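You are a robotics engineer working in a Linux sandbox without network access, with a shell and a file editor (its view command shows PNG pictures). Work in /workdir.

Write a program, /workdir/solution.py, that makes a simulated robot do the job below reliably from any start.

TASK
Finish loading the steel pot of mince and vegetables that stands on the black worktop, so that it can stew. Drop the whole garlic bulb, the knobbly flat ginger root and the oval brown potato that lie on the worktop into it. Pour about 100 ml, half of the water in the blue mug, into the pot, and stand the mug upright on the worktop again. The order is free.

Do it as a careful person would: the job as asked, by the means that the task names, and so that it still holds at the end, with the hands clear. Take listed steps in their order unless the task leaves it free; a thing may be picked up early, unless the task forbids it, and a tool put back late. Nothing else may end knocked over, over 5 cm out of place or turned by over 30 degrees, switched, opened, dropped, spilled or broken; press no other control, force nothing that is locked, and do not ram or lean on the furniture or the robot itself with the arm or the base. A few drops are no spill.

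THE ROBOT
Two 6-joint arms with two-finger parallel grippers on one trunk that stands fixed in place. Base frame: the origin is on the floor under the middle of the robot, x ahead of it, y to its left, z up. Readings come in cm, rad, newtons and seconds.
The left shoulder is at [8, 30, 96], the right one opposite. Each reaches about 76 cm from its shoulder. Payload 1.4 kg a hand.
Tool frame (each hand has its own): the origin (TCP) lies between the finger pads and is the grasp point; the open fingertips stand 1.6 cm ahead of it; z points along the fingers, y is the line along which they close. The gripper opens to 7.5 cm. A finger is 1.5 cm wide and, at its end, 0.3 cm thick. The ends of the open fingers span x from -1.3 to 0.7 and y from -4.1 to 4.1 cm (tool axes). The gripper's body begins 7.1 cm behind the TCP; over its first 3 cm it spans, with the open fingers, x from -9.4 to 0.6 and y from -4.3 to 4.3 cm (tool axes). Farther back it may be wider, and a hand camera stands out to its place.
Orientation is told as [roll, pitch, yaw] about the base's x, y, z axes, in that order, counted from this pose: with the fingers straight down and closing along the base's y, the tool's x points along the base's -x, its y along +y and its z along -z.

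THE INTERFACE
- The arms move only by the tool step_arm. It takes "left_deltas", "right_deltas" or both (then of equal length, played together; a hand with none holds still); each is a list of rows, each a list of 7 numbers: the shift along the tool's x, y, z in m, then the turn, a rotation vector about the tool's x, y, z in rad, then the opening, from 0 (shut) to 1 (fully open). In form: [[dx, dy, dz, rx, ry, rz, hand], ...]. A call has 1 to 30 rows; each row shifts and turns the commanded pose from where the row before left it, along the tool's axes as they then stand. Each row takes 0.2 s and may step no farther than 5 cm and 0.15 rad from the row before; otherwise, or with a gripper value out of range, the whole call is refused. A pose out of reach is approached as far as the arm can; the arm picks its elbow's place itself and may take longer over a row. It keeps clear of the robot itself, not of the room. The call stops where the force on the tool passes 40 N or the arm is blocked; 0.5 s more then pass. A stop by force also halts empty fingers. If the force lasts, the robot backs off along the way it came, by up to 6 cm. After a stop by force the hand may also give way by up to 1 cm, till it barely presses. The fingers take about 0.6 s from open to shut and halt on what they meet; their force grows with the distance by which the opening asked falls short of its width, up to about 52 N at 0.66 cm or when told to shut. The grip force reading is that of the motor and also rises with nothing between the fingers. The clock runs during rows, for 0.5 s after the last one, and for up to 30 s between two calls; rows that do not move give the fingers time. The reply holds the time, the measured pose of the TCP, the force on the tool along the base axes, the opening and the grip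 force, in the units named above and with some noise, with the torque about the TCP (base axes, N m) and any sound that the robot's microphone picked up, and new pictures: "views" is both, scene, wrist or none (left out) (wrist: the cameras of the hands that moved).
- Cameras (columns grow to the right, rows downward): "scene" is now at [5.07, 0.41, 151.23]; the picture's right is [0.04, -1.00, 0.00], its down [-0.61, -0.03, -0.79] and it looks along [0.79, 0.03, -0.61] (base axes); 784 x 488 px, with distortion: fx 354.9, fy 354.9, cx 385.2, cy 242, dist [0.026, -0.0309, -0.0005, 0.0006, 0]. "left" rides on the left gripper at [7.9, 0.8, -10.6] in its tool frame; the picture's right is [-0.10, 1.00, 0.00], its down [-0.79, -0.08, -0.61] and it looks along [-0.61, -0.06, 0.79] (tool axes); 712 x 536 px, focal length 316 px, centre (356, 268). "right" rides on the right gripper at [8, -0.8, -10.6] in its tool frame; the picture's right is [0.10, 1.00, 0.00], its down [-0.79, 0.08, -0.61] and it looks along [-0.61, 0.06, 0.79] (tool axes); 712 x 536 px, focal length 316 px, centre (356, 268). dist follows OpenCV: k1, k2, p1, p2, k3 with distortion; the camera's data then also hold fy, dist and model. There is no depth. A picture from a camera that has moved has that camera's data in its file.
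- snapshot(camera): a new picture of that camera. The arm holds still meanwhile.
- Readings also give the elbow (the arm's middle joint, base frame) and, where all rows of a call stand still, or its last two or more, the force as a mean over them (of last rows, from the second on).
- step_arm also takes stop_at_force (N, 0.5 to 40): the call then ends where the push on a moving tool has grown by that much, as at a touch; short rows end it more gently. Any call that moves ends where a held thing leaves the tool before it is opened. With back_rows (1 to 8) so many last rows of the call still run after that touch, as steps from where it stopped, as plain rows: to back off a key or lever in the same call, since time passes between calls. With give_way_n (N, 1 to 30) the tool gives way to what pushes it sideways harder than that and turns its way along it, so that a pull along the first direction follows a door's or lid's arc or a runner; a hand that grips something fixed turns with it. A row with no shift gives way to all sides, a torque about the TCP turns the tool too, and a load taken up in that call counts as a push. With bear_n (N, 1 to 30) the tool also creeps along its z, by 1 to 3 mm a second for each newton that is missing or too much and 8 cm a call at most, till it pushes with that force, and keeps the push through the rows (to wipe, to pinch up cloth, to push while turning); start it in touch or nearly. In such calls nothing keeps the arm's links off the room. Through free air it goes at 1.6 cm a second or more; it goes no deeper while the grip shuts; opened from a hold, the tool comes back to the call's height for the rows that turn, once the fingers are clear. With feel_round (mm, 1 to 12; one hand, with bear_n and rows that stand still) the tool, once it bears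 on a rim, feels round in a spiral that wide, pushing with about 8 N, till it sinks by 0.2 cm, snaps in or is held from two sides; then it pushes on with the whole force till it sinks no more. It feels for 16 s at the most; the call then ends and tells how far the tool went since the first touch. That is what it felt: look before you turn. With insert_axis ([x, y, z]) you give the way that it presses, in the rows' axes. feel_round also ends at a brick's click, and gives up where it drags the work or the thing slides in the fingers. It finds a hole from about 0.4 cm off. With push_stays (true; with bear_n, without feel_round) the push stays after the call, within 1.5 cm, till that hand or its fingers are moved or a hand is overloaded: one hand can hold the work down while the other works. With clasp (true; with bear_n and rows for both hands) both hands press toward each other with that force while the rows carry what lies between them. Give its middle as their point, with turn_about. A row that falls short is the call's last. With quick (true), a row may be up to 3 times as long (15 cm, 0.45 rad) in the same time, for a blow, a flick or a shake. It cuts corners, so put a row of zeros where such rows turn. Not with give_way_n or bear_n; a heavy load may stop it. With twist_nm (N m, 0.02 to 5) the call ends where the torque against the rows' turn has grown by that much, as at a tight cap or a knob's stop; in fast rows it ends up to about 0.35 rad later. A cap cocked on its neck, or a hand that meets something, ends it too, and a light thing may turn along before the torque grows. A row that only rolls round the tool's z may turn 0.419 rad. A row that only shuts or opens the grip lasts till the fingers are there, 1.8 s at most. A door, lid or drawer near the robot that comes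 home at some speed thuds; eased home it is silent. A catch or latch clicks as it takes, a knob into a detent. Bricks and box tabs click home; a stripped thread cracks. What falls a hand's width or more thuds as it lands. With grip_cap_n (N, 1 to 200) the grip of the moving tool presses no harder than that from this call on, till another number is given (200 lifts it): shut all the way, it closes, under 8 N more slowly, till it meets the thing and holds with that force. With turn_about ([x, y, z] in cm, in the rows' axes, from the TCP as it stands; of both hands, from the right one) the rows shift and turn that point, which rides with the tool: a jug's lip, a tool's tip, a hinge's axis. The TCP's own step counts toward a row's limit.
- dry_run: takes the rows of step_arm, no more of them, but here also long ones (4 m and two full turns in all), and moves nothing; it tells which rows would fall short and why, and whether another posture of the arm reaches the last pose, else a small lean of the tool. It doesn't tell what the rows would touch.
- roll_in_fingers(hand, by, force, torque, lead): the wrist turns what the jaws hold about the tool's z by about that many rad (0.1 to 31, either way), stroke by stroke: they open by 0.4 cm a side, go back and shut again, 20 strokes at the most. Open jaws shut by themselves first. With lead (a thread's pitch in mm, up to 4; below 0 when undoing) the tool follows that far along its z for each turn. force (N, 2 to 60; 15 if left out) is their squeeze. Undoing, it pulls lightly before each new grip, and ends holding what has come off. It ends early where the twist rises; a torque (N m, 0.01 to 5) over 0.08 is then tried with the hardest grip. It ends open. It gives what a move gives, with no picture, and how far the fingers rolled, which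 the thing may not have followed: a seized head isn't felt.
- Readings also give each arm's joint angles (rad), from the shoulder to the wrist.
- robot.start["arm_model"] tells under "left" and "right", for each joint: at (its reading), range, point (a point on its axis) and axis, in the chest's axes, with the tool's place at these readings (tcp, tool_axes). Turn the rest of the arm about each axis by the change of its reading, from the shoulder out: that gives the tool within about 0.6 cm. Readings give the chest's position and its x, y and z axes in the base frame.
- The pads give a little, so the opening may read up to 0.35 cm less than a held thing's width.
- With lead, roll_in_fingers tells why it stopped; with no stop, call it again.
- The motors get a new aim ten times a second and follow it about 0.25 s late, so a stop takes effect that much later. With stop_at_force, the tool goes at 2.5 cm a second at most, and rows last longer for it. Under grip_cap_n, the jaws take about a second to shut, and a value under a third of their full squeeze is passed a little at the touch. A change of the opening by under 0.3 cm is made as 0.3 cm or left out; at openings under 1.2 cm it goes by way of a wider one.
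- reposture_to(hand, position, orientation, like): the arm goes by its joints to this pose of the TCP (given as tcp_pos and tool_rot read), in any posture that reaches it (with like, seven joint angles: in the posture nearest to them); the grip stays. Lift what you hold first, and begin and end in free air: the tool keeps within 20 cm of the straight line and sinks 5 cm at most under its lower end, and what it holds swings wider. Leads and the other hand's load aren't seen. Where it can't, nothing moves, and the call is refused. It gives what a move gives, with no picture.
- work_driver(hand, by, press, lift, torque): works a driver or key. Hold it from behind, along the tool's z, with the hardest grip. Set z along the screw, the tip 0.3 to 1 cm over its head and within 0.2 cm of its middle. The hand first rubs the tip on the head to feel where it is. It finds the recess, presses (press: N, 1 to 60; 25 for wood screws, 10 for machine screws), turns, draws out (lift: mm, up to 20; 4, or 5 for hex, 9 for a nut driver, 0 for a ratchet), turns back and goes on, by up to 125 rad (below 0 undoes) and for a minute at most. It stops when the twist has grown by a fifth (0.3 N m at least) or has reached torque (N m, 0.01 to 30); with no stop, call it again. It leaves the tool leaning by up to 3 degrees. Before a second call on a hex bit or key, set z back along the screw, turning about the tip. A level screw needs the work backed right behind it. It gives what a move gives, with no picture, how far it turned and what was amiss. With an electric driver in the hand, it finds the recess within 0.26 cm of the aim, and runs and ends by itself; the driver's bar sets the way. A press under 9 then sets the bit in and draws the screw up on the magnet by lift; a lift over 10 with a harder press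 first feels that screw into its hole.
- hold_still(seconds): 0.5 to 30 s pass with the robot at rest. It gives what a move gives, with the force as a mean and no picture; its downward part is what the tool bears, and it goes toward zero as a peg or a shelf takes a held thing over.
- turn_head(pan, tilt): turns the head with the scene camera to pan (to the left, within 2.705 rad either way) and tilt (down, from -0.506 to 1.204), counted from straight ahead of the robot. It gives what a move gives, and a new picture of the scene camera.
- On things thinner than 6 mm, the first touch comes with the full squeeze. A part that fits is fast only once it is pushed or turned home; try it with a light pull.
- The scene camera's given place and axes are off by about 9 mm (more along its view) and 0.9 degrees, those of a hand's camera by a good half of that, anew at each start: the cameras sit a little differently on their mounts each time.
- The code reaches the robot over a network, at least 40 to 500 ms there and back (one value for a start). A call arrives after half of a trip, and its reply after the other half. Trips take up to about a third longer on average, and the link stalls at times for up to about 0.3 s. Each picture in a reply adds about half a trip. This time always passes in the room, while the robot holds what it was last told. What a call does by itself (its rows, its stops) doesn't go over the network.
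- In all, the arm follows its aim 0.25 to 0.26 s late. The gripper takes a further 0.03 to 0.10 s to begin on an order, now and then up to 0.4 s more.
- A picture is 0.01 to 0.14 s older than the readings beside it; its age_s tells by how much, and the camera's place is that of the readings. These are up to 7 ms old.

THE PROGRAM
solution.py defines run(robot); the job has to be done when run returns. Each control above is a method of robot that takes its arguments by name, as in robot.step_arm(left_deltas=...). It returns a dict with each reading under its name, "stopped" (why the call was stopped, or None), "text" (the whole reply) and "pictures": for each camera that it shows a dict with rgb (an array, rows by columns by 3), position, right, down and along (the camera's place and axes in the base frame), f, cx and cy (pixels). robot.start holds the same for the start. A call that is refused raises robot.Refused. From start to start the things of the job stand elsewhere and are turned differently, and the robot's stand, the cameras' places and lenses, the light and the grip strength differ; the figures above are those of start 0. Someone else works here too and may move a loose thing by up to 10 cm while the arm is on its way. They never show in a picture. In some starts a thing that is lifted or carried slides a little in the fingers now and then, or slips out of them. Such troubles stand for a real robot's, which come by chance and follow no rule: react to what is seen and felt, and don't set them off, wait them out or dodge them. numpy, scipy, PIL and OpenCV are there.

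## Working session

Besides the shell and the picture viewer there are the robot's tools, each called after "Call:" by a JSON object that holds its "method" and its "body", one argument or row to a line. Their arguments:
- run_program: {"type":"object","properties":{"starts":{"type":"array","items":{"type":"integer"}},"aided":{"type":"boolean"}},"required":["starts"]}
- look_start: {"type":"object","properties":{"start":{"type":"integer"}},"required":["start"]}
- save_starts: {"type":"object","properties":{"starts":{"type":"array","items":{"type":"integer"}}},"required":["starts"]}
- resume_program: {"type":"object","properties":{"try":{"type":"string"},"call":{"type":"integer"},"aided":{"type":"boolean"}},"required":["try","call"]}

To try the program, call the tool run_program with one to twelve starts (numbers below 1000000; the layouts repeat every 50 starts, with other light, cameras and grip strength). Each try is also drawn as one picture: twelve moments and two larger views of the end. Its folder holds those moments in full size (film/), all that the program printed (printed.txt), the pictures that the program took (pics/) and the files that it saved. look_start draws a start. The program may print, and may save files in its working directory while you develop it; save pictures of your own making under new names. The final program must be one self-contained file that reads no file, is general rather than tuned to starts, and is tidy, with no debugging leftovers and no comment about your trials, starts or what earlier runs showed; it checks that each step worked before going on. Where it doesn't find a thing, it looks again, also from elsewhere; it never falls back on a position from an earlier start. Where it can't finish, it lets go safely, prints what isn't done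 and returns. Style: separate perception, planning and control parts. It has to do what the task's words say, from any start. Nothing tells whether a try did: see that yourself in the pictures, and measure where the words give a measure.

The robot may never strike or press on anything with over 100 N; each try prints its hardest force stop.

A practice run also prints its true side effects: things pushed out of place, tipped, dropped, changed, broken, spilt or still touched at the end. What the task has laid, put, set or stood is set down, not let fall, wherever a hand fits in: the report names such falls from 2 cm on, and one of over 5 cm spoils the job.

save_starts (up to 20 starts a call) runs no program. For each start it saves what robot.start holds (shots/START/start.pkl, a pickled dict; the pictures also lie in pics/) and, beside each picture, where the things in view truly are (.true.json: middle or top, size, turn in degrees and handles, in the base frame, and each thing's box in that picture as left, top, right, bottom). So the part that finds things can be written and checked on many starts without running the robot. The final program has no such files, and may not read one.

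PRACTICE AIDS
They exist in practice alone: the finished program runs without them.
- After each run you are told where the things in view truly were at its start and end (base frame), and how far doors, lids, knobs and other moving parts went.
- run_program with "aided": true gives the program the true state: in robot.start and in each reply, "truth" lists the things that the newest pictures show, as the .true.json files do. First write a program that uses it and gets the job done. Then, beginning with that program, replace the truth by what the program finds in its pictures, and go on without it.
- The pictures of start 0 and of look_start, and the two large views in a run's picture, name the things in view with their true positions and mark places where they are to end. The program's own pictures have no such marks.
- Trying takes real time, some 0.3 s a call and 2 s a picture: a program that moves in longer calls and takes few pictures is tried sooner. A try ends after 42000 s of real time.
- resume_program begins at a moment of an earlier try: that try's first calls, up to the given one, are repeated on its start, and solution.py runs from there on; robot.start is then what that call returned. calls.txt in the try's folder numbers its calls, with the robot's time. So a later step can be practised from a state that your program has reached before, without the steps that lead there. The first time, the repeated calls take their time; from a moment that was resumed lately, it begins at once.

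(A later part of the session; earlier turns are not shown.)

```bash
cd /workdir; cat src/70_job.py
```

```text
# ======================================================================================
# Skills: keeping track of the scene, and handling things in it
# ======================================================================================

HEAD_VIEWS = [(-0.05, 0.85), (-0.45, 0.8), (0.35, 0.8), (-0.1, 0.65), (-0.1, 1.05)]
LEAST_PINCH_DEPTH = 1.3
HOVER = 2.3


class Scene:
    """The things on the worktop and the foods in the pot, as last seen."""

    def __init__(self, robot):
        self.robot = robot
        self.things, self.in_pot = {}, {}
        self.pot_view = self.pot_aim = None
        self.front = math.inf       # the worktop reaches at least this far toward the robot
        self.edge = -math.inf       # and at most this far

    @property
    def pot(self):
        return self.things[POT.name]

    def obstacles(self, without=None):
        return [thing for name, thing in {**self.things, **self.in_pot}.items() if name != without]

    def note(self, thing):
        if thing is not None:
            self.things[thing.shape.name] = thing
            if isinstance(thing.shape, Food):
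                self.front = min(self.front, thing.position[0])

    def survey(self, enough):
        """Find everything anew with the head, from further angles till enough() holds. Returns whether it does."""
        last_pot, self.things = self.things.get(POT.name), {}
        for aim in HEAD_VIEWS:
            view = head_view(self.robot, *aim)
            if POT.name not in self.things:
                self.note(find_pot(view, last_pot))
                self.pot_view, self.pot_aim = view, aim
            for shape, find in ((MUG, find_mug), (BOTTLE, find_bottle)):
                self.note(self.things.get(shape.name) or find(view))
            if POT.name in self.things:
                self.edge = min(find_worktop_edge(self.pot_view, self.pot), self.front)
                for food in FOODS:
                    if food.name not in {**self.things, **self.in_pot}:
                        self.note(find_food(view, food, self.pot, list(self.things.values())))
                if enough():
                    return True
        if POT.name not in self.things:
            raise Mishap("the pot is not to be seen")
        return False

    def check_pot(self):
        moved = find_moved_pot(head_view(self.robot, *self.pot_aim), self.pot)
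        if moved is not None:
            self.note(moved)
            raise Mishap("the pot has been moved")


class Hand:
    """What one arm can do among the things of the scene."""

    def __init__(self, arm, scene):
        self.arm, self.linkage, self.scene = arm, arm.linkage, scene
        self.held = None        # the thing in the fingers, in the tool frame
        self.home = None        # that thing as it stood
        self.grip = None
        self.way_out = None     # the postures through which it has been lifted and carried
        self.water = 0.0
        sign = self.linkage.sign
        self.rest = self.linkage.joints(Pose(np.array([27.0, 42.0 * sign, 111.0]), tool_axes(0.5 * sign, 0.6)))

    # ---- the empty hand ----

    def wake(self):
        """Raise the hand from where it starts, calibrate its camera against the tiles and rest it."""
        arm = self.arm
        x, y, z = arm.tool.position
        raised = Pose(np.array([x - 3.0, y, max(z, 101.0)]), tool_axes(0.0, 0.2))
        arm.follow(straight_path(self.linkage, arm.tool, raised))
        arm.follow(chain(arm.joints, self.rest, 12))
        for heading, pitch in ((0.0, 1.3), (0.25, 1.15), (-0.25, 1.15)):
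            facing_wall = Pose(np.array([36.0, 33.0 * self.linkage.sign, 119.0]), tool_axes(heading, pitch))
            arm.follow(chain(arm.joints, self.linkage.joints(facing_wall), 12), rest=1)
            if arm.calibrate_camera():
                break
        arm.follow(chain(arm.joints, self.rest, 12))

    def route(self, goal):
        arm, things = self.arm, self.scene.obstacles()
        riders = riders_with(max(arm.opening, arm.width), self.held)
        if self.held is None:
            return plan_route(self.linkage, arm.joints, goal, riders, things)
        if self.held.shape is MUG:
            most_tilt = max(tilt_keeping(self.water) - TILT_RESERVE, self.tilt) + 0.01
            penalty = spill_penalty(self.held, self.scene.pot, most_tilt)
        else:
            penalty = swing_penalty(self.held, self.scene.pot)
        return plan_carry(self.linkage, arm.joints, goal, riders, self.held, things, penalty)

    def travel(self, goal):
        self.arm.follow(required(self.route(goal), f"there is no free way for the {self.arm.side} arm"), rest=1)

    def withdraw(self):
        """Bring the hand to its rest; where it is hemmed in, first back along its fingers and up."""
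        arm = self.arm
        for _ in range(5):
            off_rest = np.abs(arm.joints - self.rest).max()
            if off_rest < 0.2:
                if off_rest > 0.035:
                    arm.infer_command()
                return
            route = self.route(self.rest)
            if route is None:
                back = self.linkage.joints(arm.tool.shifted(2.0 * UP - 3.0 * arm.tool.z))
                route = chain(arm.joints, self.linkage.clipped(back), 6)
            arm.follow(route, rest=1)
        raise Mishap(f"the {arm.side} arm cannot get back to its rest")

    def grips(self, thing):
        return plan_grips(self.linkage, thing, self.scene.obstacles(thing.shape.name), self.scene.edge)

    def reach_for(self, thing, grip, stops):
        """Bring the open fingers round a thing, looking and correcting at each stop on the way in."""
        arm = self.arm
        arm.opening = grip.opening
        posture = self.linkage.joints(grip.backed_off(stops[0]))
        self.travel(posture)
        for back in (*stops[1:], 0.0):
            arm.settle(posture, 0.8, 2)
            seen = arm.locate(arm.look(), thing)
            self.scene.note(seen)
            grip = nearest_grip(self.grips(seen), grip.pose.shifted(seen.position - thing.position))
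            thing, grip = seen, required(grip, f"the {thing.shape.name} cannot be taken as planned")
            arm.opening = grip.opening
            posture = arm.move_straight(grip.backed_off(back))
            if arm.settle(posture, 0.2 if back == 0 else 0.3) > 0.8:
                arm.move_straight(grip.backed_off(stops[0]))
                raise Mishap(f"the fingers did not get round the {thing.shape.name}")
        return thing, grip

    # ---- holding things ----

    def take(self, thing, grip, stops):
        self.home, self.grip = self.reach_for(thing, grip, stops)
        self.held, self.way_out = Thing(thing.shape, self.arm.tool.inverse() @ self.home.pose), None
        del self.scene.things[thing.shape.name]
        self.arm.shut(thing.shape.squeeze)
        if not 0.55 * self.grip.width < self.arm.width < self.grip.width + 1.2:
            raise Mishap(f"the fingers have not shut on the {thing.shape.name} as they should")

    @property
    def tilt(self):
        return angle_between((self.arm.tool @ self.held.pose).z, UP)

    def is_holding(self):
        return self.arm.width > 0.2

    def check_hold(self):
        if not self.is_holding():
            raise Mishap(f"the {self.held.shape.name} is not in the fingers")

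    def lift(self, speed, load=None):
        self.way_out = self.arm.joints[None]
        lifted = (self.home.pose @ self.held.pose.inverse()).shifted(1.4 * UP + 0.9 * self.grip.retreat)
        posture = self.arm.move_straight(lifted, speed, load=load, rest=2)
        self.way_out = posture[None]
        self.check_hold()
        return posture

    def as_standing(self):
        """The held thing as it would stand on the worktop under the hand, and how far over that it is."""
        pose = self.arm.tool @ self.held.pose
        place = level_part(pose.position) + WORKTOP_Z * UP
        return standing(self.held.shape, place, azimuth(pose.axes[:, 0])), pose.position[2] - WORKTOP_Z

    def bring_home(self):
        """Carry what is held to just over its former place."""
        arm, scene = self.arm, self.scene
        tool, _ = plan_stand(self.linkage, self.held, arm.load, self.home, scene.front, scene.obstacles())
        route = self.route(self.linkage.joints(tool.shifted(HOVER * UP)))
        if route is None:
            reached = np.argmin(length(self.way_out - arm.joints))
            route = np.vstack([arm.joints, self.way_out[reached::-1]])
        arm.follow(route, 9.0, 0.25, rest=2)

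    def set_down(self):
        """Stand what is held on the worktop, and hand its weight over."""
        arm = self.arm
        below, height = self.as_standing()
        if height > HOVER + 2.0 or length(below.position - self.home.position) > 3.0:
            self.bring_home()
        if self.held.shape is MUG:
            self.held = self.see_mug() or self.held
        self.home, height = self.as_standing()
        goal, down = self.home.pose @ self.held.pose.inverse(), arm.joints
        if height > 1.0:
            arm.settle(arm.move_straight(goal.shifted(1.0 * UP), 3.0), 0.3, 3)
        if height > 0.4:
            down = arm.move_straight(goal, 1.5)
        arm.follow(chain(down, down, 2), load=NO_LOAD, rest=2)
        self.home, _ = self.as_standing()

    def clear(self):
        """Set down whatever is still held, draw the fingers off it, and bring the hand to its rest."""
        arm = self.arm
        if self.held is not None:
            if self.way_out is not None and self.is_holding():
                self.set_down()
            self.scene.note(self.home)
            self.held = None
            arm.open(self.grip.opening, 4)
            back = 5.0 if length(arm.tool.position - self.home.top) < 7.0 else 0.0
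            arm.move_straight(arm.tool.shifted(back * self.grip.retreat), 4.0, load=NO_LOAD)
        self.withdraw()

    # ---- the foods ----

    def rate_food_grip(self, food):
        """The best grip on a food, and its cost together with that of the way into the pot."""
        for grip in self.grips(food):
            held = Thing(food.shape, grip.pose.inverse() @ food.pose)
            others = self.scene.obstacles(food.shape.name)
            return grip, grip.cost + 0.3 * plan_release(self.linkage, held, grip.opening, self.scene.pot, others)[1]
        return None, math.inf

    def put_in_pot(self):
        arm, scene, name = self.arm, self.scene, self.held.shape.name
        release, _ = plan_release(self.linkage, self.held, self.grip.opening, scene.pot, scene.obstacles())
        required(release, f"the {name} cannot be brought into the pot")
        self.lift(6.0)
        self.way_out = route = required(self.route(release), f"there is no free way for the {name}")
        highest = np.clip(np.argmax(self.linkage.pose(route).position[:, 2]), 1, len(route) - 2)
        arm.follow(route[:highest + 1])
        self.check_hold()
        scene.check_pot()
        arm.follow(route[highest:], 12.0, rest=1)
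        arm.settle(release, 0.5, 2)
        self.check_hold()
        self.held = None
        arm.open(self.grip.opening)

    def look_into_pot(self):
        posture = plan_pot_view(self.linkage, self.arm.mount, self.scene.pot, self.scene.obstacles())
        self.arm.opening = FULL_OPENING
        self.travel(required(posture, "no hand can look into the pot"))
        return self.arm.look()

    # ---- the mug ----

    def measure_water(self, least, most):
        """Look into the standing mug; this also shows where its handle is."""
        arm, scene = self.arm, self.scene
        arm.opening = FULL_OPENING
        for depth_seen in (9.5, 12.0, 8.0):
            mug = scene.things[MUG.name]
            posture = plan_water_view(self.linkage, arm.mount, mug, scene.obstacles(), depth_seen)
            if posture is not None:
                self.travel(posture)
                arm.settle(posture, 0.6, 1)
                view = arm.look()
                mug = with_mug_handle(view, arm.locate(view, mug))
                scene.note(mug)
                water = find_water(view, mug, least, most)
                if water is not None:
                    return water
        raise Mishap("the water in the mug is not to be seen")

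    def rate_mug_grip(self, mug, water, use_cost):
        """Of the best pinch at each pitch and on each side of the mug, the best for a use, and its cost."""
        kinds = {}
        for grip in self.grips(mug):
            side = dot(grip.pose.position - mug.position, grip.pose.axes[:, 1]) > 0
            kinds.setdefault((side, round(float(angle_between(grip.pose.z, -UP)) / 0.1)), grip)
        choices = [(None, math.inf)]
        for grip in list(kinds.values())[:12]:
            held = Thing(MUG, grip.pose.inverse() @ mug.pose)
            lifting = strain_cost(self.linkage, self.linkage.joints(grip.backed_off(HOVER)), mug_load(held, water))
            choices.append((grip, grip.cost + 0.5 * lifting + use_cost(held)))
        return min(choices, key=lambda choice: choice[1])

    def plan_pour(self, held, waters):
        return plan_pour(self.linkage, held, waters, self.scene.pot, self.scene.obstacles(MUG.name))

    def rate_pour(self, mug, waters):
        return self.rate_mug_grip(mug, waters[0], lambda held: self.plan_pour(held, waters)[1])

    def see_mug(self, just_taken=False):
        """The mug's pose in the hand as the hand's camera shows it now, or None."""
        view = self.arm.look()
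        view.camera = self.arm.mount
        return find_held_mug(view, self.held, just_taken)

    def check_mug(self, just_taken=False):
        self.check_hold()
        self.held = required(self.see_mug(just_taken), "the mug does not show in the fingers as it should")
        if dot(self.held.top - FINGERTIP, self.held.pose.z) < LEAST_PINCH_DEPTH:
            raise Mishap("the mug has slid too far down the fingers")

    def carry_mug(self, tool):
        route = required(self.route(self.linkage.joints(tool)), "there is no free way for the mug")
        self.way_out = np.vstack([self.way_out, route])
        self.arm.follow(route, 9.0, 0.2, rest=2)

    def pick_up_mug(self, mug, grip, water):
        self.water = water
        self.take(mug, grip, (6.0, 3.7))
        self.check_mug(just_taken=True)
        self.scene.check_pot()
        self.arm.settle(self.lift(2.0, mug_load(self.held, water)), 0.4, 3)
        self.check_mug()

    def bring_mug_nearer(self, mug, water):
        """Move the mug to where the other hand can take it, too."""
        scene = self.scene
        place = handover_place(self.linkage, mug, scene.pot, scene.front)

        def stand(held):
            return plan_stand(self.linkage, held, mug_load(held, water), place, scene.front, scene.obstacles(MUG.name))

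        grip, _ = self.rate_mug_grip(mug, water, lambda held: stand(held)[1])
        self.pick_up_mug(mug, required(grip, "the mug cannot be taken"), water)
        tool, _ = stand(self.held)
        self.carry_mug(tool.shifted(HOVER * UP))
        self.home, self.way_out = Thing(MUG, tool @ self.held.pose), self.way_out[-1:]

    def tip(self, pour, tilt, turn_speed):
        """Turn the mug about its lip to this tilt."""
        path = self.linkage.joints(pour.tool(self.held, np.linspace(self.tilt, tilt, 12)), within_reach=True)
        path += np.linspace(1, 0, 12)[:, None] * (self.arm.joints - path[0])
        self.water = min(self.water, water_kept(tilt))
        self.arm.follow(path, 4.0, turn_speed, mug_load(self.held, self.water), rest=2)
        return path[-1]

    def pour(self, mug, grip, waters):
        """Take the mug, which holds the first of two amounts, and tip it over the pot till it keeps the second."""
        arm, scene = self.arm, self.scene
        ready, last = tilt_keeping(waters[0]) - TILT_RESERVE, tilt_keeping(waters[1])
        self.pick_up_mug(mug, grip, waters[0])
        pour = required(self.plan_pour(self.held, waters)[0], "the mug cannot be tipped over the pot")
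        self.carry_mug(pour.tool(self.held, ready))
        scene.check_pot()
        self.check_mug()
        if arm.settle(self.tip(pour, ready, 0.1), 0.5, 2) > 2.0:
            raise Mishap("the mug has not come to its place over the pot")
        try:
            self.tip(pour, last - 0.07, 0.09)
            self.check_mug()
            arm.settle(self.tip(pour, last, 0.05), 0.25, 2)
            arm.wait(3.0)
        finally:
            self.tip(pour, ready, 0.2)
            arm.wait(1.0)


# ======================================================================================
# The job
# ======================================================================================

PORTION = 100.0
PORTION_TOLERANCE = 14.0
CLINGING_WATER = 6.0        # stands above the lip without running off
LIKELY_FILL = (140.0, 280.0)
AWKWARD_POUR = 7.5
HIDDEN_BAND = 10.0          # of the pot's filling, hidden from the head by the near wall or next to that
ROUNDS = 6


class Job:
    """Each step works in rounds: it looks, returns True if its part is done, and else acts."""

    def __init__(self, robot):
        self.scene = Scene(robot)
        self.hands = [Hand(Arm(robot, side), self.scene) for side in ("right", "left")]
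        self.patches_before = {}
        self.first_water = None
        self.poured = 0.0
        self.extra = CLINGING_WATER
        self.has_tipped = self.has_moved_mug = False

    def persist(self, step):
        """Run a step, with the hands cleared before each round, till it is done. Returns whether it is."""
        for _ in range(ROUNDS):
            try:
                for hand in self.hands:
                    hand.clear()
                if step():
                    return True
            except (Mishap, ValueError) as mishap:
                print(f"Looking again: {mishap}.")
        return False

    def nearest_hand(self, thing):
        return min(self.hands, key=lambda hand: length(thing.position - hand.linkage.base))

    def best_hand(self, rate):
        """The hand for which rate gives the cheapest grip, with that grip and its cost."""
        return min(((hand, *rate(hand)) for hand in self.hands), key=lambda choice: choice[2])

    def load_food(self, food):
        scene = self.scene

        def is_found(view, *limits):
            if food.name in self.patches_before:
                patches = patches_in_pot(view, scene.pot, food.colour, *limits)
                seen = find_new_in_pot(self.patches_before[food.name], patches, food, scene.pot)
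                if seen is not None:
                    scene.in_pot[food.name] = seen
                    scene.things.pop(food.name, None)
            return food.name in {**scene.things, **scene.in_pot}

        if not scene.survey(lambda: is_found(scene.pot_view)) and food.name in self.patches_before:
            is_found(self.nearest_hand(scene.pot).look_into_pot(), HIDDEN_BAND, scene.in_pot.values())
        if food.name in scene.in_pot:
            return True
        thing = required(scene.things.get(food.name), f"the {food.name} is not to be seen")
        self.patches_before.pop(food.name, None)
        hand, grip, _ = self.best_hand(lambda hand: hand.rate_food_grip(thing))
        hand.take(thing, required(grip, f"neither hand can take the {food.name}"), (7.0, 3.5))
        self.patches_before[food.name] = patches_in_pot(scene.pot_view, scene.pot, food.colour)
        hand.put_in_pot()
        return False

    def pour_water(self):
        scene = self.scene
        scene.survey(lambda: MUG.name in scene.things)
        nearest = self.nearest_hand(required(scene.things.get(MUG.name), "the mug is not to be seen standing"))
        water = nearest.measure_water(*(LIKELY_FILL if self.first_water is None else (20.0, self.first_water + 20.0)))
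        self.first_water = self.first_water or water
        self.poured = self.first_water - water
        if self.poured > PORTION - PORTION_TOLERANCE:
            return True
        if self.has_tipped:
            self.extra += 0.5 * min(PORTION - self.poured, 40.0)
        self.has_tipped = False
        mug, waters = scene.things[MUG.name], (water, self.first_water - PORTION - self.extra)
        hand, grip, cost = self.best_hand(lambda hand: hand.rate_pour(mug, waters))
        if cost > AWKWARD_POUR and not self.has_moved_mug:
            nearest.bring_mug_nearer(mug, water)
            self.has_moved_mug = True
        elif cost < INFEASIBLE:
            if hand is not nearest:
                nearest.withdraw()
            hand.pour(mug, grip, waters)
            self.has_tipped = True
        else:
            self.has_moved_mug = False
            raise Mishap("the mug cannot be taken so that it pours into the pot")
        return False

    def do(self):
        """Returns what is not done. A part that fails gets a second turn, as the others may have made room."""
        for hand in self.hands:
            hand.wake()
        parts = {f"the {food.name} is not seen in the pot": partial(self.load_food, food) for food in FOODS}
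        parts["the water is not poured, or the mug not stood up again"] = self.pour_water
        for _ in range(2):
            parts = {fault: step for fault, step in parts.items() if not self.persist(step)}
        undone = list(parts)
        if self.poured > PORTION + 2 * PORTION_TOLERANCE:
            undone.append(f"too much water has left the mug (about {self.poured:.0f} ml)")
        if not self.persist(lambda: True):
            undone.append("the hands are not clear")
        return undone


def run(robot):
    job = Job(robot)
    try:
        undone = job.do()
    except Mishap as mishap:
        undone = [f"nothing is loaded, as {mishap}"]
    if undone:
        print("Not done: " + "; ".join(undone) + ".")
    else:
        print(f"Done: the three foods are in the pot, and about {job.poured:.0f} ml of water.")
```

```bash
cd /workdir; cat src/40_perception.py
```

```text
# ======================================================================================
# Perception
# ======================================================================================

MAP_STEP = 0.25


class View:
    """A picture without distortion, the camera's pose (right, down, along) and colour maps of it."""

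    def __init__(self, picture):
        self.focal = np.array([picture["f"], picture.get("fy", picture["f"])], float)
        self.centre = np.array([picture["cx"], picture["cy"]], float)
        rgb = np.ascontiguousarray(picture["rgb"])
        if picture.get("dist") is not None:
            lens = np.vstack([np.c_[np.diag(self.focal), self.centre], UP])
            rgb = cv2.undistort(rgb, lens, np.array(picture["dist"], float))
        self.rgb = cv2.GaussianBlur(rgb.astype(np.float32), (0, 0), 0.6)
        axes = np.array([picture["right"], picture["down"], picture["along"]], float).T
        self.camera = Pose(np.array(picture["position"], float), Rotation.from_matrix(axes).as_matrix())
        self.hidden = np.zeros(rgb.shape[:2], bool)

    @property
    def eye(self):
        return self.camera.position

    def project(self, points):
        local = (points - self.eye) @ self.camera.axes
        return local[..., :2] / np.maximum(local[..., 2:], 0.1) * self.focal + self.centre

    def rays(self, pixels):
        flat = (pixels - self.centre) / self.focal
        return unit(np.concatenate([flat, np.ones_like(flat[..., :1])], -1) @ self.camera.axes.T)

    def covered(self, points):
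        """The pixels inside the convex outline of these points."""
        mask = np.zeros(self.hidden.shape, np.uint8)
        corners = np.clip(self.project(points), -4000, 4000).astype(np.int32)
        return cv2.fillConvexPoly(mask, cv2.convexHull(corners), 1) > 0

    def lookup(self, image, points):
        """The image's values where the points show, and 0 where they are out of sight."""
        padded = np.pad(np.where(self.hidden, 0, image).astype(np.float32), 1)
        pixels = np.clip(self.project(points) + 1.5, 0, np.array(padded.shape[::-1]) - 1).astype(int)
        return padded[pixels[..., 1], pixels[..., 0]]

    def sample(self, image, pixels):
        """The image's values between pixels, and NaN where they are out of sight."""
        return ndimage.map_coordinates(np.where(self.hidden, np.nan, image), [pixels[..., 1], pixels[..., 0]],
                                       order=1, mode="constant", cval=np.nan)

    def sees(self, points):
        return self.lookup(~self.hidden, points) > 0

    @cached_property
    def tints(self):
        """Redness and yellowness: log ratios of the channels, counted from the room's greys."""
        logs = np.log(self.rgb + 6)
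        tints = logs[..., :2] - logs[..., 1:]
        grey = (self.rgb[..., 1] > 50) & (np.abs(tints).max(-1) < 0.25) & ~self.hidden
        return np.moveaxis(tints - (np.median(tints[grey], 0) if grey.any() else 0), -1, 0)

    @cached_property
    def brightness(self):
        return np.log(self.rgb[..., 0] + 25)

    @cached_property
    def blueness(self):
        return 2 * (self.rgb[..., 2] - self.rgb[..., 0]) / (self.rgb[..., 2] + self.rgb[..., 0] + 25)

    def likeness(self, colour):
        """For each pixel, from -1 to 1, how well it has the colour."""
        red, yellow = self.tints
        dark, bright = np.percentile(self.brightness[~self.hidden], [12, 85])
        light = ramp(self.brightness, dark, bright)
        if colour == "tan":
            match = ramp(light, 0.1, 0.3) * ramp(yellow, 0.17, 0.3) * ramp(yellow, 0.95, 0.75) * ramp(red, 0.02, 0.1)
        elif colour == "white":
            match = ramp(light, 0.3, 0.55) * ramp(np.abs(yellow), 0.25, 0.15) * ramp(np.abs(red), 0.2, 0.12)
        elif colour == "yellow":
            match = ramp(light, 0.3, 0.5) * ramp(yellow, 0.75, 1.0) * ramp(np.abs(red - 0.1), 0.25, 0.15)
        elif colour == "blue":
            match = ramp(-red - yellow, 0.3, 0.7)
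        else:
            match = ramp(cv2.GaussianBlur(np.abs(red - cv2.GaussianBlur(red, (0, 0), 2.5)), (0, 0), 2), 0.03, 0.08)
        return 2 * match - 1


def hide_hand(view, tool, opening):
    """Mark the pixels of a hand camera's view that the hand itself takes up."""
    half = opening / 2
    finger = np.array([(0.75, -0.05, 1.65), (0.75, 0.4, 1.65), (-1.3, -0.05, 1.65), (0.7, 2.7, -5.9),
                       (0.7, 0.0, -6.5), (-9.0, 0.0, -6.0), (0.7, 1.6, -7.2)])
    rail = max(4.6, 6.0 - half)
    parts = [(finger + half * LEFT) * [1, side, 1] for side in (-1, 1)]
    parts.append(np.array([(x, y, z) for x in (0.7, -9.4) for y in (-rail, rail) for z in (-6.0, -12.0)]))
    hand = np.any([view.covered(tool.carry(part)) for part in parts], 0)
    view.hidden = view.hidden | ndimage.binary_dilation(hand, iterations=3)


def camera_mount(view, tool):
    """The hand camera's pose on the open hand, from where the fingertips show against a light wall."""
    mount = tool.inverse() @ view.camera
    rays = []
    for side in (-1, 1):
        expected = view.project(tool.carry(FINGER_APEX[None] * [1, side, 1]))[0]
        left, top = expected.astype(int) - 36
        patch = view.rgb[top:top + 80, left:left + 72].mean(-1)
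        wall, finger = np.median(patch[:8]), np.percentile(patch[-10:], 10)
        labels, count = ndimage.label(patch < (wall + finger) / 2)
        if wall < 1.5 * finger or count == 0:
            return None
        rows, columns = np.nonzero(labels == 1 + np.bincount(labels[-1], minlength=count + 1)[1:].argmax())
        apex = np.array([left + columns[rows <= rows.min() + 2].mean(), top + rows.min() - 0.5])
        rays.append(tool.axes.T @ view.rays(apex))
    reach = np.linalg.lstsq(np.c_[-rays[0], rays[1]], 2 * FINGER_APEX[1] * LEFT, rcond=None)[0]
    position = FINGER_APEX * [1, 0, 1] - (rays[0] * reach[0] + rays[1] * reach[1]) / 2
    return Pose(position, mount.axes) if length(position - mount.position) < 2.5 else None


def straight_edges(view):
    """For each straight edge, the normal of the plane through it and the camera, and its length."""
    grey = view.rgb.mean(-1)
    contrast = np.log(cv2.GaussianBlur(grey, (0, 0), 0.4) + 25) - np.log(cv2.GaussianBlur(grey, (0, 0), 12) + 25)
    found = cv2.createLineSegmentDetector().detect(np.clip(128 + 260 * contrast, 0, 255).astype(np.uint8))[0]
    ends = np.zeros((0, 2, 2)) if found is None else found.reshape(-1, 2, 2).astype(float)
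    shunned = ndimage.binary_dilation(view.hidden | (view.blueness > 0.6), iterations=4)
    shunned[:3] = shunned[-3:] = shunned[:, :3] = shunned[:, -3:] = True
    probes = np.array([[0.8, 0.2], [0.5, 0.5], [0.2, 0.8]]) @ ends
    pixels = np.clip(probes, 0, np.array(grey.shape[::-1]) - 1).astype(int)
    lengths = length(ends[:, 0] - ends[:, 1])
    keep = (lengths > 18) & ~shunned[pixels[..., 1], pixels[..., 0]].any(1)
    return unit(np.cross(view.rays(ends[keep, 0]), view.rays(ends[keep, 1]))), lengths[keep]


def room_correction(view, doubt):
    """The turn that lines the picture's edges (tiles, cupboards) up with the base axes.

    doubt is the spread of the error expected. Returns the rotation vector and its covariance.
    """
    normals, lengths = straight_edges(view)
    trials = np.stack(combinations(*[np.linspace(-2.6, 2.6, 17) * doubt] * 3), -1)
    misses = np.abs(np.einsum("kij,nj->kni", rotation(trials), normals)).min(-1, initial=1)
    support = (np.minimum(lengths, 120) * np.exp(-(misses / (0.008 + 0.12 * doubt)) ** 2)).sum(-1)
    correction = trials[np.argmax(support - 25 * dot(trials, trials) / doubt ** 2)]
    noise = np.hypot(0.002, 0.25 / lengths)
    for tolerance in (0.015, 0.01, 0.008, 0.006, 0.006, 0.006):
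        corrected = normals @ rotation(correction).T
        along = np.eye(3)[np.abs(corrected).argmin(-1)]
        miss, slope = dot(corrected, along), np.cross(corrected, along)
        weight = 1 / (noise * (1 + miss ** 2 / (tolerance ** 2 + noise ** 2))) ** 2
        information = (slope.T * weight) @ slope
        step = np.linalg.solve(information + np.eye(3) / doubt ** 2,
                               slope.T @ (weight * miss) + correction / doubt ** 2)
        correction = rotation_vector(rotation(-step) @ rotation(correction))
    return correction, 4 * np.linalg.inv(information + np.eye(3))


def sight_gaps(view, thing, points):
    """By how much the line of sight to each point misses the thing's balls."""
    centres = thing.balls[:, :3] - view.eye
    squares = dot(centres, centres) - (unit(points - view.eye) @ centres.T) ** 2
    return (np.sqrt(np.maximum(squares, 0)) - thing.balls[:, 3]).min(-1)


def ball_outline(view, thing):
    """Points round each ball as the camera sees it, their outward directions, and which are on the outline."""
    centres, radii = thing.balls[:, :3] - view.eye, thing.balls[:, 3]
    sight = unit(centres)[:, None]
    side = unit(np.cross(sight, view.camera.axes[:, 1]))
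    angles = round_angles(28)[:, None]
    sine = np.minimum(radii / length(centres), 0.9)[:, None, None]
    outward = (np.cos(angles) * side + np.sin(angles) * np.cross(sight, side)) * np.sqrt(1 - sine ** 2) - sight * sine
    points = view.eye + (centres[:, None] + radii[:, None, None] * outward).reshape(-1, 3)
    return points, outward.reshape(-1, 3), sight_gaps(view, thing, points) > -0.02


def rim_outline(view, thing, radius, height):
    """A circle round a vessel's axis, in the same form as ball_outline."""
    radial = bearing(round_angles(72)) @ thing.pose.axes.T
    points = thing.position + height * thing.pose.z + radius * radial
    outward = unit(np.cross(np.cross(thing.pose.z, radial), points - view.eye))
    return points, outward * np.sign(dot(outward, radial))[:, None], np.ones(72, bool)


def wall_outline(view, mug):
    """The two straight sides of the mug, in the same form as ball_outline."""
    axis = mug.pose.z
    toward = view.eye - mug.position - axis * dot(view.eye - mug.position, axis)
    cosine = min(MUG.radius / length(toward), 0.95)
    sides = np.repeat([-1.0, 1.0], 14)[:, None] * np.cross(axis, unit(toward))
    outward = cosine * unit(toward) + math.sqrt(1 - cosine ** 2) * sides
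    depths = np.tile(np.linspace(0.8, 7.0, 14), 2)[:, None]
    return mug.top - depths * axis + (MUG.radius - 0.021 * depths) * outward, outward, np.ones(28, bool)


def outlines(view, thing):
    """A thing's outlines, each with the image that is higher inside of it than outside."""
    if thing.shape is POT:
        return [(view.brightness, rim_outline(view, thing, POT.radius - 0.1, POT.height - 0.25))]
    if thing.shape is MUG:
        return [(view.brightness, rim_outline(view, thing, MUG_WHITE_RADIUS, MUG.height)),
                (view.blueness, wall_outline(view, thing))]
    return [(view.brightness, ball_outline(view, thing))]


def blue_outlines(view, mug):
    """The borders of the mug's blue outer wall, which stay clear in any light: sides, foot and near rim."""
    toward = bearing(round_angles(72)) @ mug.pose.axes.T @ unit(view.eye - mug.top)
    borders = [wall_outline(view, mug)]
    for circle, away in (((MUG_WHITE_RADIUS, MUG.height), mug.pose.z), (MUG_FOOT, -mug.pose.z)):
        points, across, _ = rim_outline(view, mug, *circle)
        borders.append((points, across * np.sign(across @ away)[:, None], toward > 0.4))
    return [(view.blueness, (points, outward, shown & (sight_gaps(view, mug, points) > 0.5)))
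            for points, outward, shown in borders]


def find_edges(view, image, pixels, normals, reach):
    """Along each normal, where within reach the image falls most steeply, and by how much."""
    steps = np.arange(-reach - 1, reach + 1.01, 0.5)
    profiles = view.sample(image, pixels[:, None] + normals[:, None] * steps[:, None])
    falls, steps = np.nan_to_num(profiles[:, :-2] - profiles[:, 2:]), steps[1:-1]
    best = (falls * (1 - 0.3 * (steps / reach) ** 2))[:, 1:-1].argmax(-1) + 1
    before, peak, after = (falls[np.arange(len(best)), best + k] for k in (-1, 0, 1))
    fraction = np.clip((before - after) / np.minimum(before - 2 * peak + after, -1e-6), -1, 1)
    return pixels + normals * (steps[best] + 0.25 * fraction)[:, None], peak


def standing_freedoms(shape, shift):
    """A standing thing may shift and, unless it is round, turn about the upright."""
    return np.diag([shift, shift, shift, 0, 0, 0.3])[[0, 1, 2] if shape.is_round else [0, 1, 2, 5]]


def fit_outline(view, thing, freedoms, reaches, outlines=outlines):
    """Move a thing till its outline lies on the picture's edges.

    Each row of freedoms is a likely step: a shift and a turn about the thing's foot. reaches are the
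    shrinking distances within which edges are sought. Returns the thing and the share of outline that fits.
    """
    def moved(values):
        change = values @ freedoms
        return Thing(thing.shape, Pose(thing.position + change[:3], rotation(change[3:]) @ thing.pose.axes))

    pixel = max(dot(thing.top - view.eye, view.camera.z), 5.0) / view.focal[0]
    values, share = np.zeros(len(freedoms)), 0.0
    for reach in reaches:
        reach = max(reach / pixel, 1.5)
        targets = []
        for image, (points, outward, shown) in outlines(view, moved(values)):
            shown = shown & view.sees(points)
            pixels = view.project(points[shown])
            normals = unit(view.project(points[shown] + 0.1 * outward[shown]) - pixels)
            edges, strength = find_edges(view, image, pixels, normals, reach)
            targets.append((shown, edges, normals, ramp(strength, 0.02, 0.15)))
        weights = np.concatenate([target[3] for target in targets])
        if weights.sum() < 12:
            return thing, 0.0

        def misses(trial):
            return np.concatenate([dot(view.project(outline[0][shown]) - edges, normals)
                                   for (_, outline), (shown, edges, normals, _) in
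                                   zip(outlines(view, moved(trial)), targets)])

        scale = max(reach / 4, 0.5)
        values = least_squares(lambda trial: np.r_[misses(trial) * weights / scale, trial], values,
                               loss="soft_l1" if reach > 8 else "cauchy", max_nfev=12).x
        share = np.mean(np.exp(-(misses(values) / max(1.0, 0.15 / pixel)) ** 2) * (weights > 0.3))
    return moved(values), share


def probes(view, thing, margin):
    """Points that should show the thing's colour and points that should not, margin from its outline."""
    if thing.shape is POT:
        ring = [rim_outline(view, thing, radius, POT.height)[0] for radius in (13.4, 14.2 + margin, 12.6 - margin)]
        return ring[0], np.vstack(ring[1:])
    if thing.shape is MUG:
        toward = azimuth(thing.pose.axes.T @ (view.eye - thing.position))
        near = bearing(toward + np.linspace(-0.9, 0.9, 9))
        sides, outward, _ = (part[::2] for part in wall_outline(view, thing))
        blue = thing.pose.carry(np.vstack([3.9 * near + (9.4 - 1.3 * margin) * UP, 3.6 * near + 1.5 * margin * UP]))
        other = thing.pose.carry(np.vstack([(3.6 - margin) * bearing(round_angles(18)) + MUG.height * UP,
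                                            3.7 * near - 1.5 * margin * UP]))
        low = dot(thing.top - sides, thing.pose.z) > 2.5
        return np.vstack([blue, (sides - margin * outward)[low]]), np.vstack([other, sides + margin * outward])
    points, outward, shown = ball_outline(view, thing)
    stride = max(1, shown.sum() // 36)
    points, outward = points[shown][::stride], outward[shown][::stride]
    return np.vstack([points - margin * outward, thing.balls[:, :3]]), points + margin * outward


def best_placing(view, image, things, spans, step, margin):
    """Try each thing at shifts within spans; the one that best matches the image, and how well (up to 1)."""
    shifts = np.stack(combinations(*[np.arange(-int(span / step), int(span / step) + 1) * step for span in spans]), -1)
    best = (things[0], -1.0)
    for thing in things:
        inner, outer = probes(view, thing, margin)
        values = view.lookup(image, np.vstack([inner, outer]) + shifts[:, None])
        scores = (values[:, :len(inner)].mean(-1) - values[:, len(inner):].mean(-1)) / 2
        index = np.argmax(scores - 0.002 * length(shifts))
        if scores[index] > best[1]:
            best = (Thing(thing.shape, thing.pose.shifted(shifts[index])), float(scores[index]))
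    return best


def colour_spots(view, image, height, size, count, allowed=lambda places: True):
    """Places on the worktop over which the image has its strongest patches of about this size."""
    x, y = np.meshgrid(np.arange(25.0, 100.0, 0.5), np.arange(-80.0, 65.0, 0.5), indexing="ij")
    places = np.stack([x, y, np.full_like(x, WORKTOP_Z)], -1)
    seen = np.maximum(view.lookup(image, places + height * UP), 0) * allowed(places)
    patches = ndimage.gaussian_filter(seen, 0.6 * size) - 0.8 * ndimage.gaussian_filter(seen, 1.6 * size)
    peaks = (patches == ndimage.maximum_filter(patches, int(2 * size))) & (patches > 0.08)
    return places[peaks][np.argsort(-patches[peaks])[:count]]


def vessel_pixels(view, vessel, grow=0.0):
    return view.covered(np.vstack([rim_outline(view, vessel, vessel.shape.radius + grow, height)[0]
                                   for height in (0.0, vessel.shape.height)]))


def with_handles(view, vessel, beside, before, trust=0.0):
    """The vessel turned so that its handles lie where the images show them, beside its body or before it.

    Where they show in neither, trust favours the line along which they were thought to lie.
    """
    body = vessel_pixels(view, vessel, 0.2)
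    yaws = round_angles(120)
    points = Pose(vessel.position, about(UP, yaws)).carry(vessel.shape.balls[:, :3])
    in_front = dot(points - vessel.position, level_part(view.eye - vessel.position)) > 0
    scores = view.lookup(np.where(body, 0, beside), points) + in_front * view.lookup(np.where(body, before, 0), points)
    agreement = bearing(yaws) @ vessel.pose.axes[:, 0]
    scores = ndimage.gaussian_filter1d(scores.sum(-1), 1.0, mode="wrap") + trust * (agreement ** 2 + 0.2 * agreement)
    return standing(vessel.shape, vessel.position, yaws[np.argmax(scores)])


def with_mug_handle(view, mug):
    """The mug turned to where its handle shows: blue beside its wall, and a lighter blue before it."""
    blue = view.likeness("blue")
    wall = view.brightness[vessel_pixels(view, mug) & (blue > 0)]
    lighter = ramp(view.brightness - (np.median(wall) if len(wall) else 0.0), 0.15, 0.55)
    return with_handles(view, mug, blue, np.minimum(blue, 2 * lighter - 1), trust=1.0)


def ridges(view):
    """From -1 to 1, how much brighter each pixel is than its surroundings."""
    fine = cv2.GaussianBlur(view.brightness, (0, 0), 0.8) - cv2.GaussianBlur(view.brightness, (0, 0), 4.0)
    return np.clip(fine / 0.15, -1, 1)


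def fit_on_worktop(view, thing):
    """Fit a thing seen from afar, then slide it along the line of sight till it stands on the worktop."""
    thing, share = fit_outline(view, thing, standing_freedoms(thing.shape, 1.5), (0.7, 0.4, 0.3))
    sight = thing.top - view.eye
    return Thing(thing.shape, thing.pose.shifted(sight * (WORKTOP_Z - thing.position[2]) / sight[2])), share


def find_pot(view, last_seen=None):
    """The pot, found by its bright rim round its speckled filling or near where it was last seen, or None."""
    bright = ridges(view)
    spots = list(colour_spots(view, view.likeness("speckled"), POT.filled_to, 16.0, 3))
    for spot in spots if last_seen is None else [last_seen.position, *spots]:
        trials = [standing(POT, spot + nearer * unit(view.eye - spot)) for nearer in (-4, -2, 0, 2, 4)]
        pot, score = best_placing(view, bright, trials, (8, 6, 0), 0.35, 0.4)
        if score > 0.3:
            pot, share = fit_on_worktop(view, pot)
            if share > 0.5:
                wire = 2 * ramp(ndimage.maximum_filter(bright, 3), 0.2, 0.8) - 1
                return with_handles(view, pot, wire, np.minimum(wire, 0.5))
    return None


def find_moved_pot(view, pot):
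    """The pot, if its rim, which an arm may partly hide, shows somewhere else than it did; else None."""
    found, score = best_placing(view, ridges(view), [pot], (11, 11, 0), 0.35, 0.4)
    return found if score > 0.2 and length(found.position - pot.position) > 1.5 else None


def find_worktop_edge(view, pot):
    """The x from which on the dark worktop may lie: where it sets off from the light cupboards under it."""
    x, y = np.meshgrid(np.arange(-40.0, -5.0, 0.25), np.arange(-40.0, 10.0), indexing="ij")
    places = pot.position + np.stack([x, y, 0 * x], -1)
    light = np.median(view.lookup(view.brightness, places), 1)
    return places[np.argmin(ndimage.gaussian_filter1d(light, 3.0, order=1)), 0, 0]


def patches_in_pot(view, pot, colour, band=math.inf, known=()):
    """A map, in steps of MAP_STEP round the pot's middle, of smooth light patches on its filling.

    Only a band of this width along the wall nearest to the robot is mapped, and known things are left out.
    """
    steps = np.arange(-POT.radius, POT.radius, MAP_STEP)
    offsets = np.stack(np.meshgrid(steps, steps, [POT.filled_to + 2.0], indexing="ij"), -1)[:, :, 0]
    places = pot.position + offsets
    sight = (view.eye - places) / (view.eye - places)[..., 2:]
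    at_filling, at_rim = (offsets + sight * (height - offsets[..., 2:]) for height in (POT.filled_to, POT.height))
    inside = np.maximum(length(at_filling[..., :2]), length(at_rim[..., :2])) < POT.radius - 1.3
    mapped = np.all([offsets @ unit(level_part(pot.position)) < band - POT.radius,
                     *(sight_gaps(view, thing, places) > 2.0 for thing in known)], 0)
    light = view.lookup(view.brightness, places)
    smooth = view.lookup(np.minimum(view.likeness(colour), -view.likeness("speckled")), places) > 0
    return inside & mapped & smooth & (light > np.percentile(light[inside], 40) + 0.2)


def find_new_in_pot(before, after, food, pot):
    """The food, if a patch of its colour has appeared in the pot from one map to the other, or None."""
    new = ndimage.binary_opening(after & ~ndimage.binary_dilation(before), np.ones((4, 4)))
    if new.sum() * MAP_STEP ** 2 < 3.0:
        return None
    x, y = np.median(np.argwhere(new), 0) * MAP_STEP - POT.radius
    return standing(food, pot.position + [x, y, POT.filled_to - 1.0])


def find_mug(view):
    blue = view.likeness("blue")
    placings = [best_placing(view, blue, [standing(MUG, spot)], (5, 4, 0), 0.3, 0.5)
                for spot in colour_spots(view, blue, 4.0, 7.0, 4)]
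    for mug, score in sorted(placings, key=lambda placing: -placing[1]):
        if score > 0.5:
            mug, share = fit_on_worktop(view, mug)
            if share > 0.4:
                return with_mug_handle(view, standing(MUG, mug.position, azimuth(mug.position - view.eye)))
    return None


def find_bottle(view):
    """The oil bottle, found by its yellow label; it only matters as something to keep clear of."""
    spots = colour_spots(view, view.likeness("yellow"), 9.5, 7.0, 1)
    return standing(BOTTLE, spots[0] + 3.5 * unit(level_part(spots[0] - view.eye))) if len(spots) else None


def find_food(view, food, pot, others):
    """The food as it lies on the worktop, near the pot and clear of the other things, or None."""
    image = view.likeness(food.colour)
    for vessel in (thing for thing in [pot, *others] if thing.shape.radius):
        image = np.where(view.covered(rim_outline(view, vessel, vessel.shape.radius, vessel.shape.height)[0]), 0, image)

    def allowed(places):
        distance = length(places - pot.position)
        free = [length(places - thing.position) > 3.0 + thing.shape.radius for thing in others]
        return np.all([distance > POT.radius - 0.5, distance < 52.0, *free], 0)

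    ways = [(food, [0.0], 0.0)] if food.is_round else [
        (shape, yaws, odds) for shape, odds in ((food, 0.0), (overturned(food), -0.08))
        for yaws in round_angles(24).reshape(2, 12)]
    trials = [([standing(shape, spot, yaw) for yaw in yaws], odds)
              for spot in colour_spots(view, image, food.height / 2, 5.5, 6, allowed) for shape, yaws, odds in ways]
    placings = [(*best_placing(view, image, things, (2.4, 2.4, 0), 0.4, 0.4), odds) for things, odds in trials]
    best, best_match = None, 1.3
    for thing, score, odds in sorted(placings, key=lambda placing: -placing[1])[:4]:
        thing, share = fit_on_worktop(view, thing)
        if score + share + odds > best_match:
            best, best_match = thing, score + share + odds
    return best


def find_again(view, thing, span):
    """A thing in a hand camera's view, within span of where it is expected, or None."""
    image = cv2.GaussianBlur(view.likeness(thing.shape.colour).astype(np.float32), (0, 0), 1.5)
    best, best_match = None, 0.85
    for turns in [[0.0]] if thing.shape.is_round else [[-0.25, 0.0, 0.25], [math.pi]]:
        trials = [Thing(thing.shape, Pose(thing.position, about(UP, turn) @ thing.pose.axes)) for turn in turns]
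        found, _ = best_placing(view, image, trials, (span,) * 3, 0.45, 0.55)
        found, score = best_placing(view, image, [found], (0.6,) * 3, 0.15, 0.35)
        found, share = fit_outline(view, found, standing_freedoms(thing.shape, 1.0), (0.6, 0.35, 0.2, 0.15))
        if score + share > best_match:
            best, best_match = found, score + share + 0.05
    return best


def find_held_mug(view, mug, just_taken):
    """The mug in the fingers, or None; all in the tool frame.

    Once the fingers have centred it, it can only slide off their wedge and swing about the pinch.
    """
    pinch = FINGERTIP - 1.5 * OFF_THE_FINGERS

    def freedoms(thing):
        shifts = np.eye(3) if just_taken else OFF_THE_FINGERS[None]
        turns = np.array([0.1 * LEFT, 0.03 * np.cross(LEFT, thing.pose.z)])
        return np.block([[shifts, 0 * shifts], [np.cross(turns, thing.position - pinch), turns]])

    image = cv2.GaussianBlur(view.likeness("blue").astype(np.float32), (0, 0), 1.5)
    slipped = [Thing(MUG, Pose(pinch + slide * OFF_THE_FINGERS, about(LEFT, swing)) @ mug.pose.shifted(-pinch))
               for slide, swing in zip(*combinations(np.arange(-0.6, 2.0, 0.3), np.linspace(-0.5, 0.5, 15)))]
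    best, best_share = None, 0.35
    for trial in (mug, best_placing(view, image, slipped, (0, 0, 0), 1.0, 0.35)[0]):
        found, share = fit_outline(view, trial, freedoms(trial), (0.7, 0.4, 0.25, 0.2), blue_outlines)
        if share > best_share:
            best, best_share = found, share + 0.05
    return best


def find_water(view, mug, least, most):
    """The water in the standing mug, from where its green tint begins on the far wall, or None."""
    angles = azimuth(mug.position - view.eye) + np.linspace(-1.2, 1.2, 80)
    depths = np.arange(depth_of_water(most), depth_of_water(least), 0.04)
    wall = mug.top + MUG_INNER_RADIUS * bearing(angles) - depths[:, None, None] * UP
    at_rim = wall + (view.eye - wall) * depths[:, None, None] / (view.eye - wall)[..., 2:]
    open_to_view = (length(at_rim - mug.top) < MUG_INNER_RADIUS - 0.2) | (depths[:, None] < 2.0)
    redness = np.where(open_to_view, view.sample(view.tints[0], view.project(wall)), np.nan)
    redness = redness[:-2] + redness[1:-1] + redness[2:]
    falls = np.ma.masked_invalid(redness[:-6] - redness[6:]) / 3
    strength = np.ma.median(falls, 1).filled(0) * (falls.count(1) >= 12)
    best = int(np.argmax(strength))
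    return water_at_depth(depths[best + 4]) if strength[best] > 0.018 else None
```

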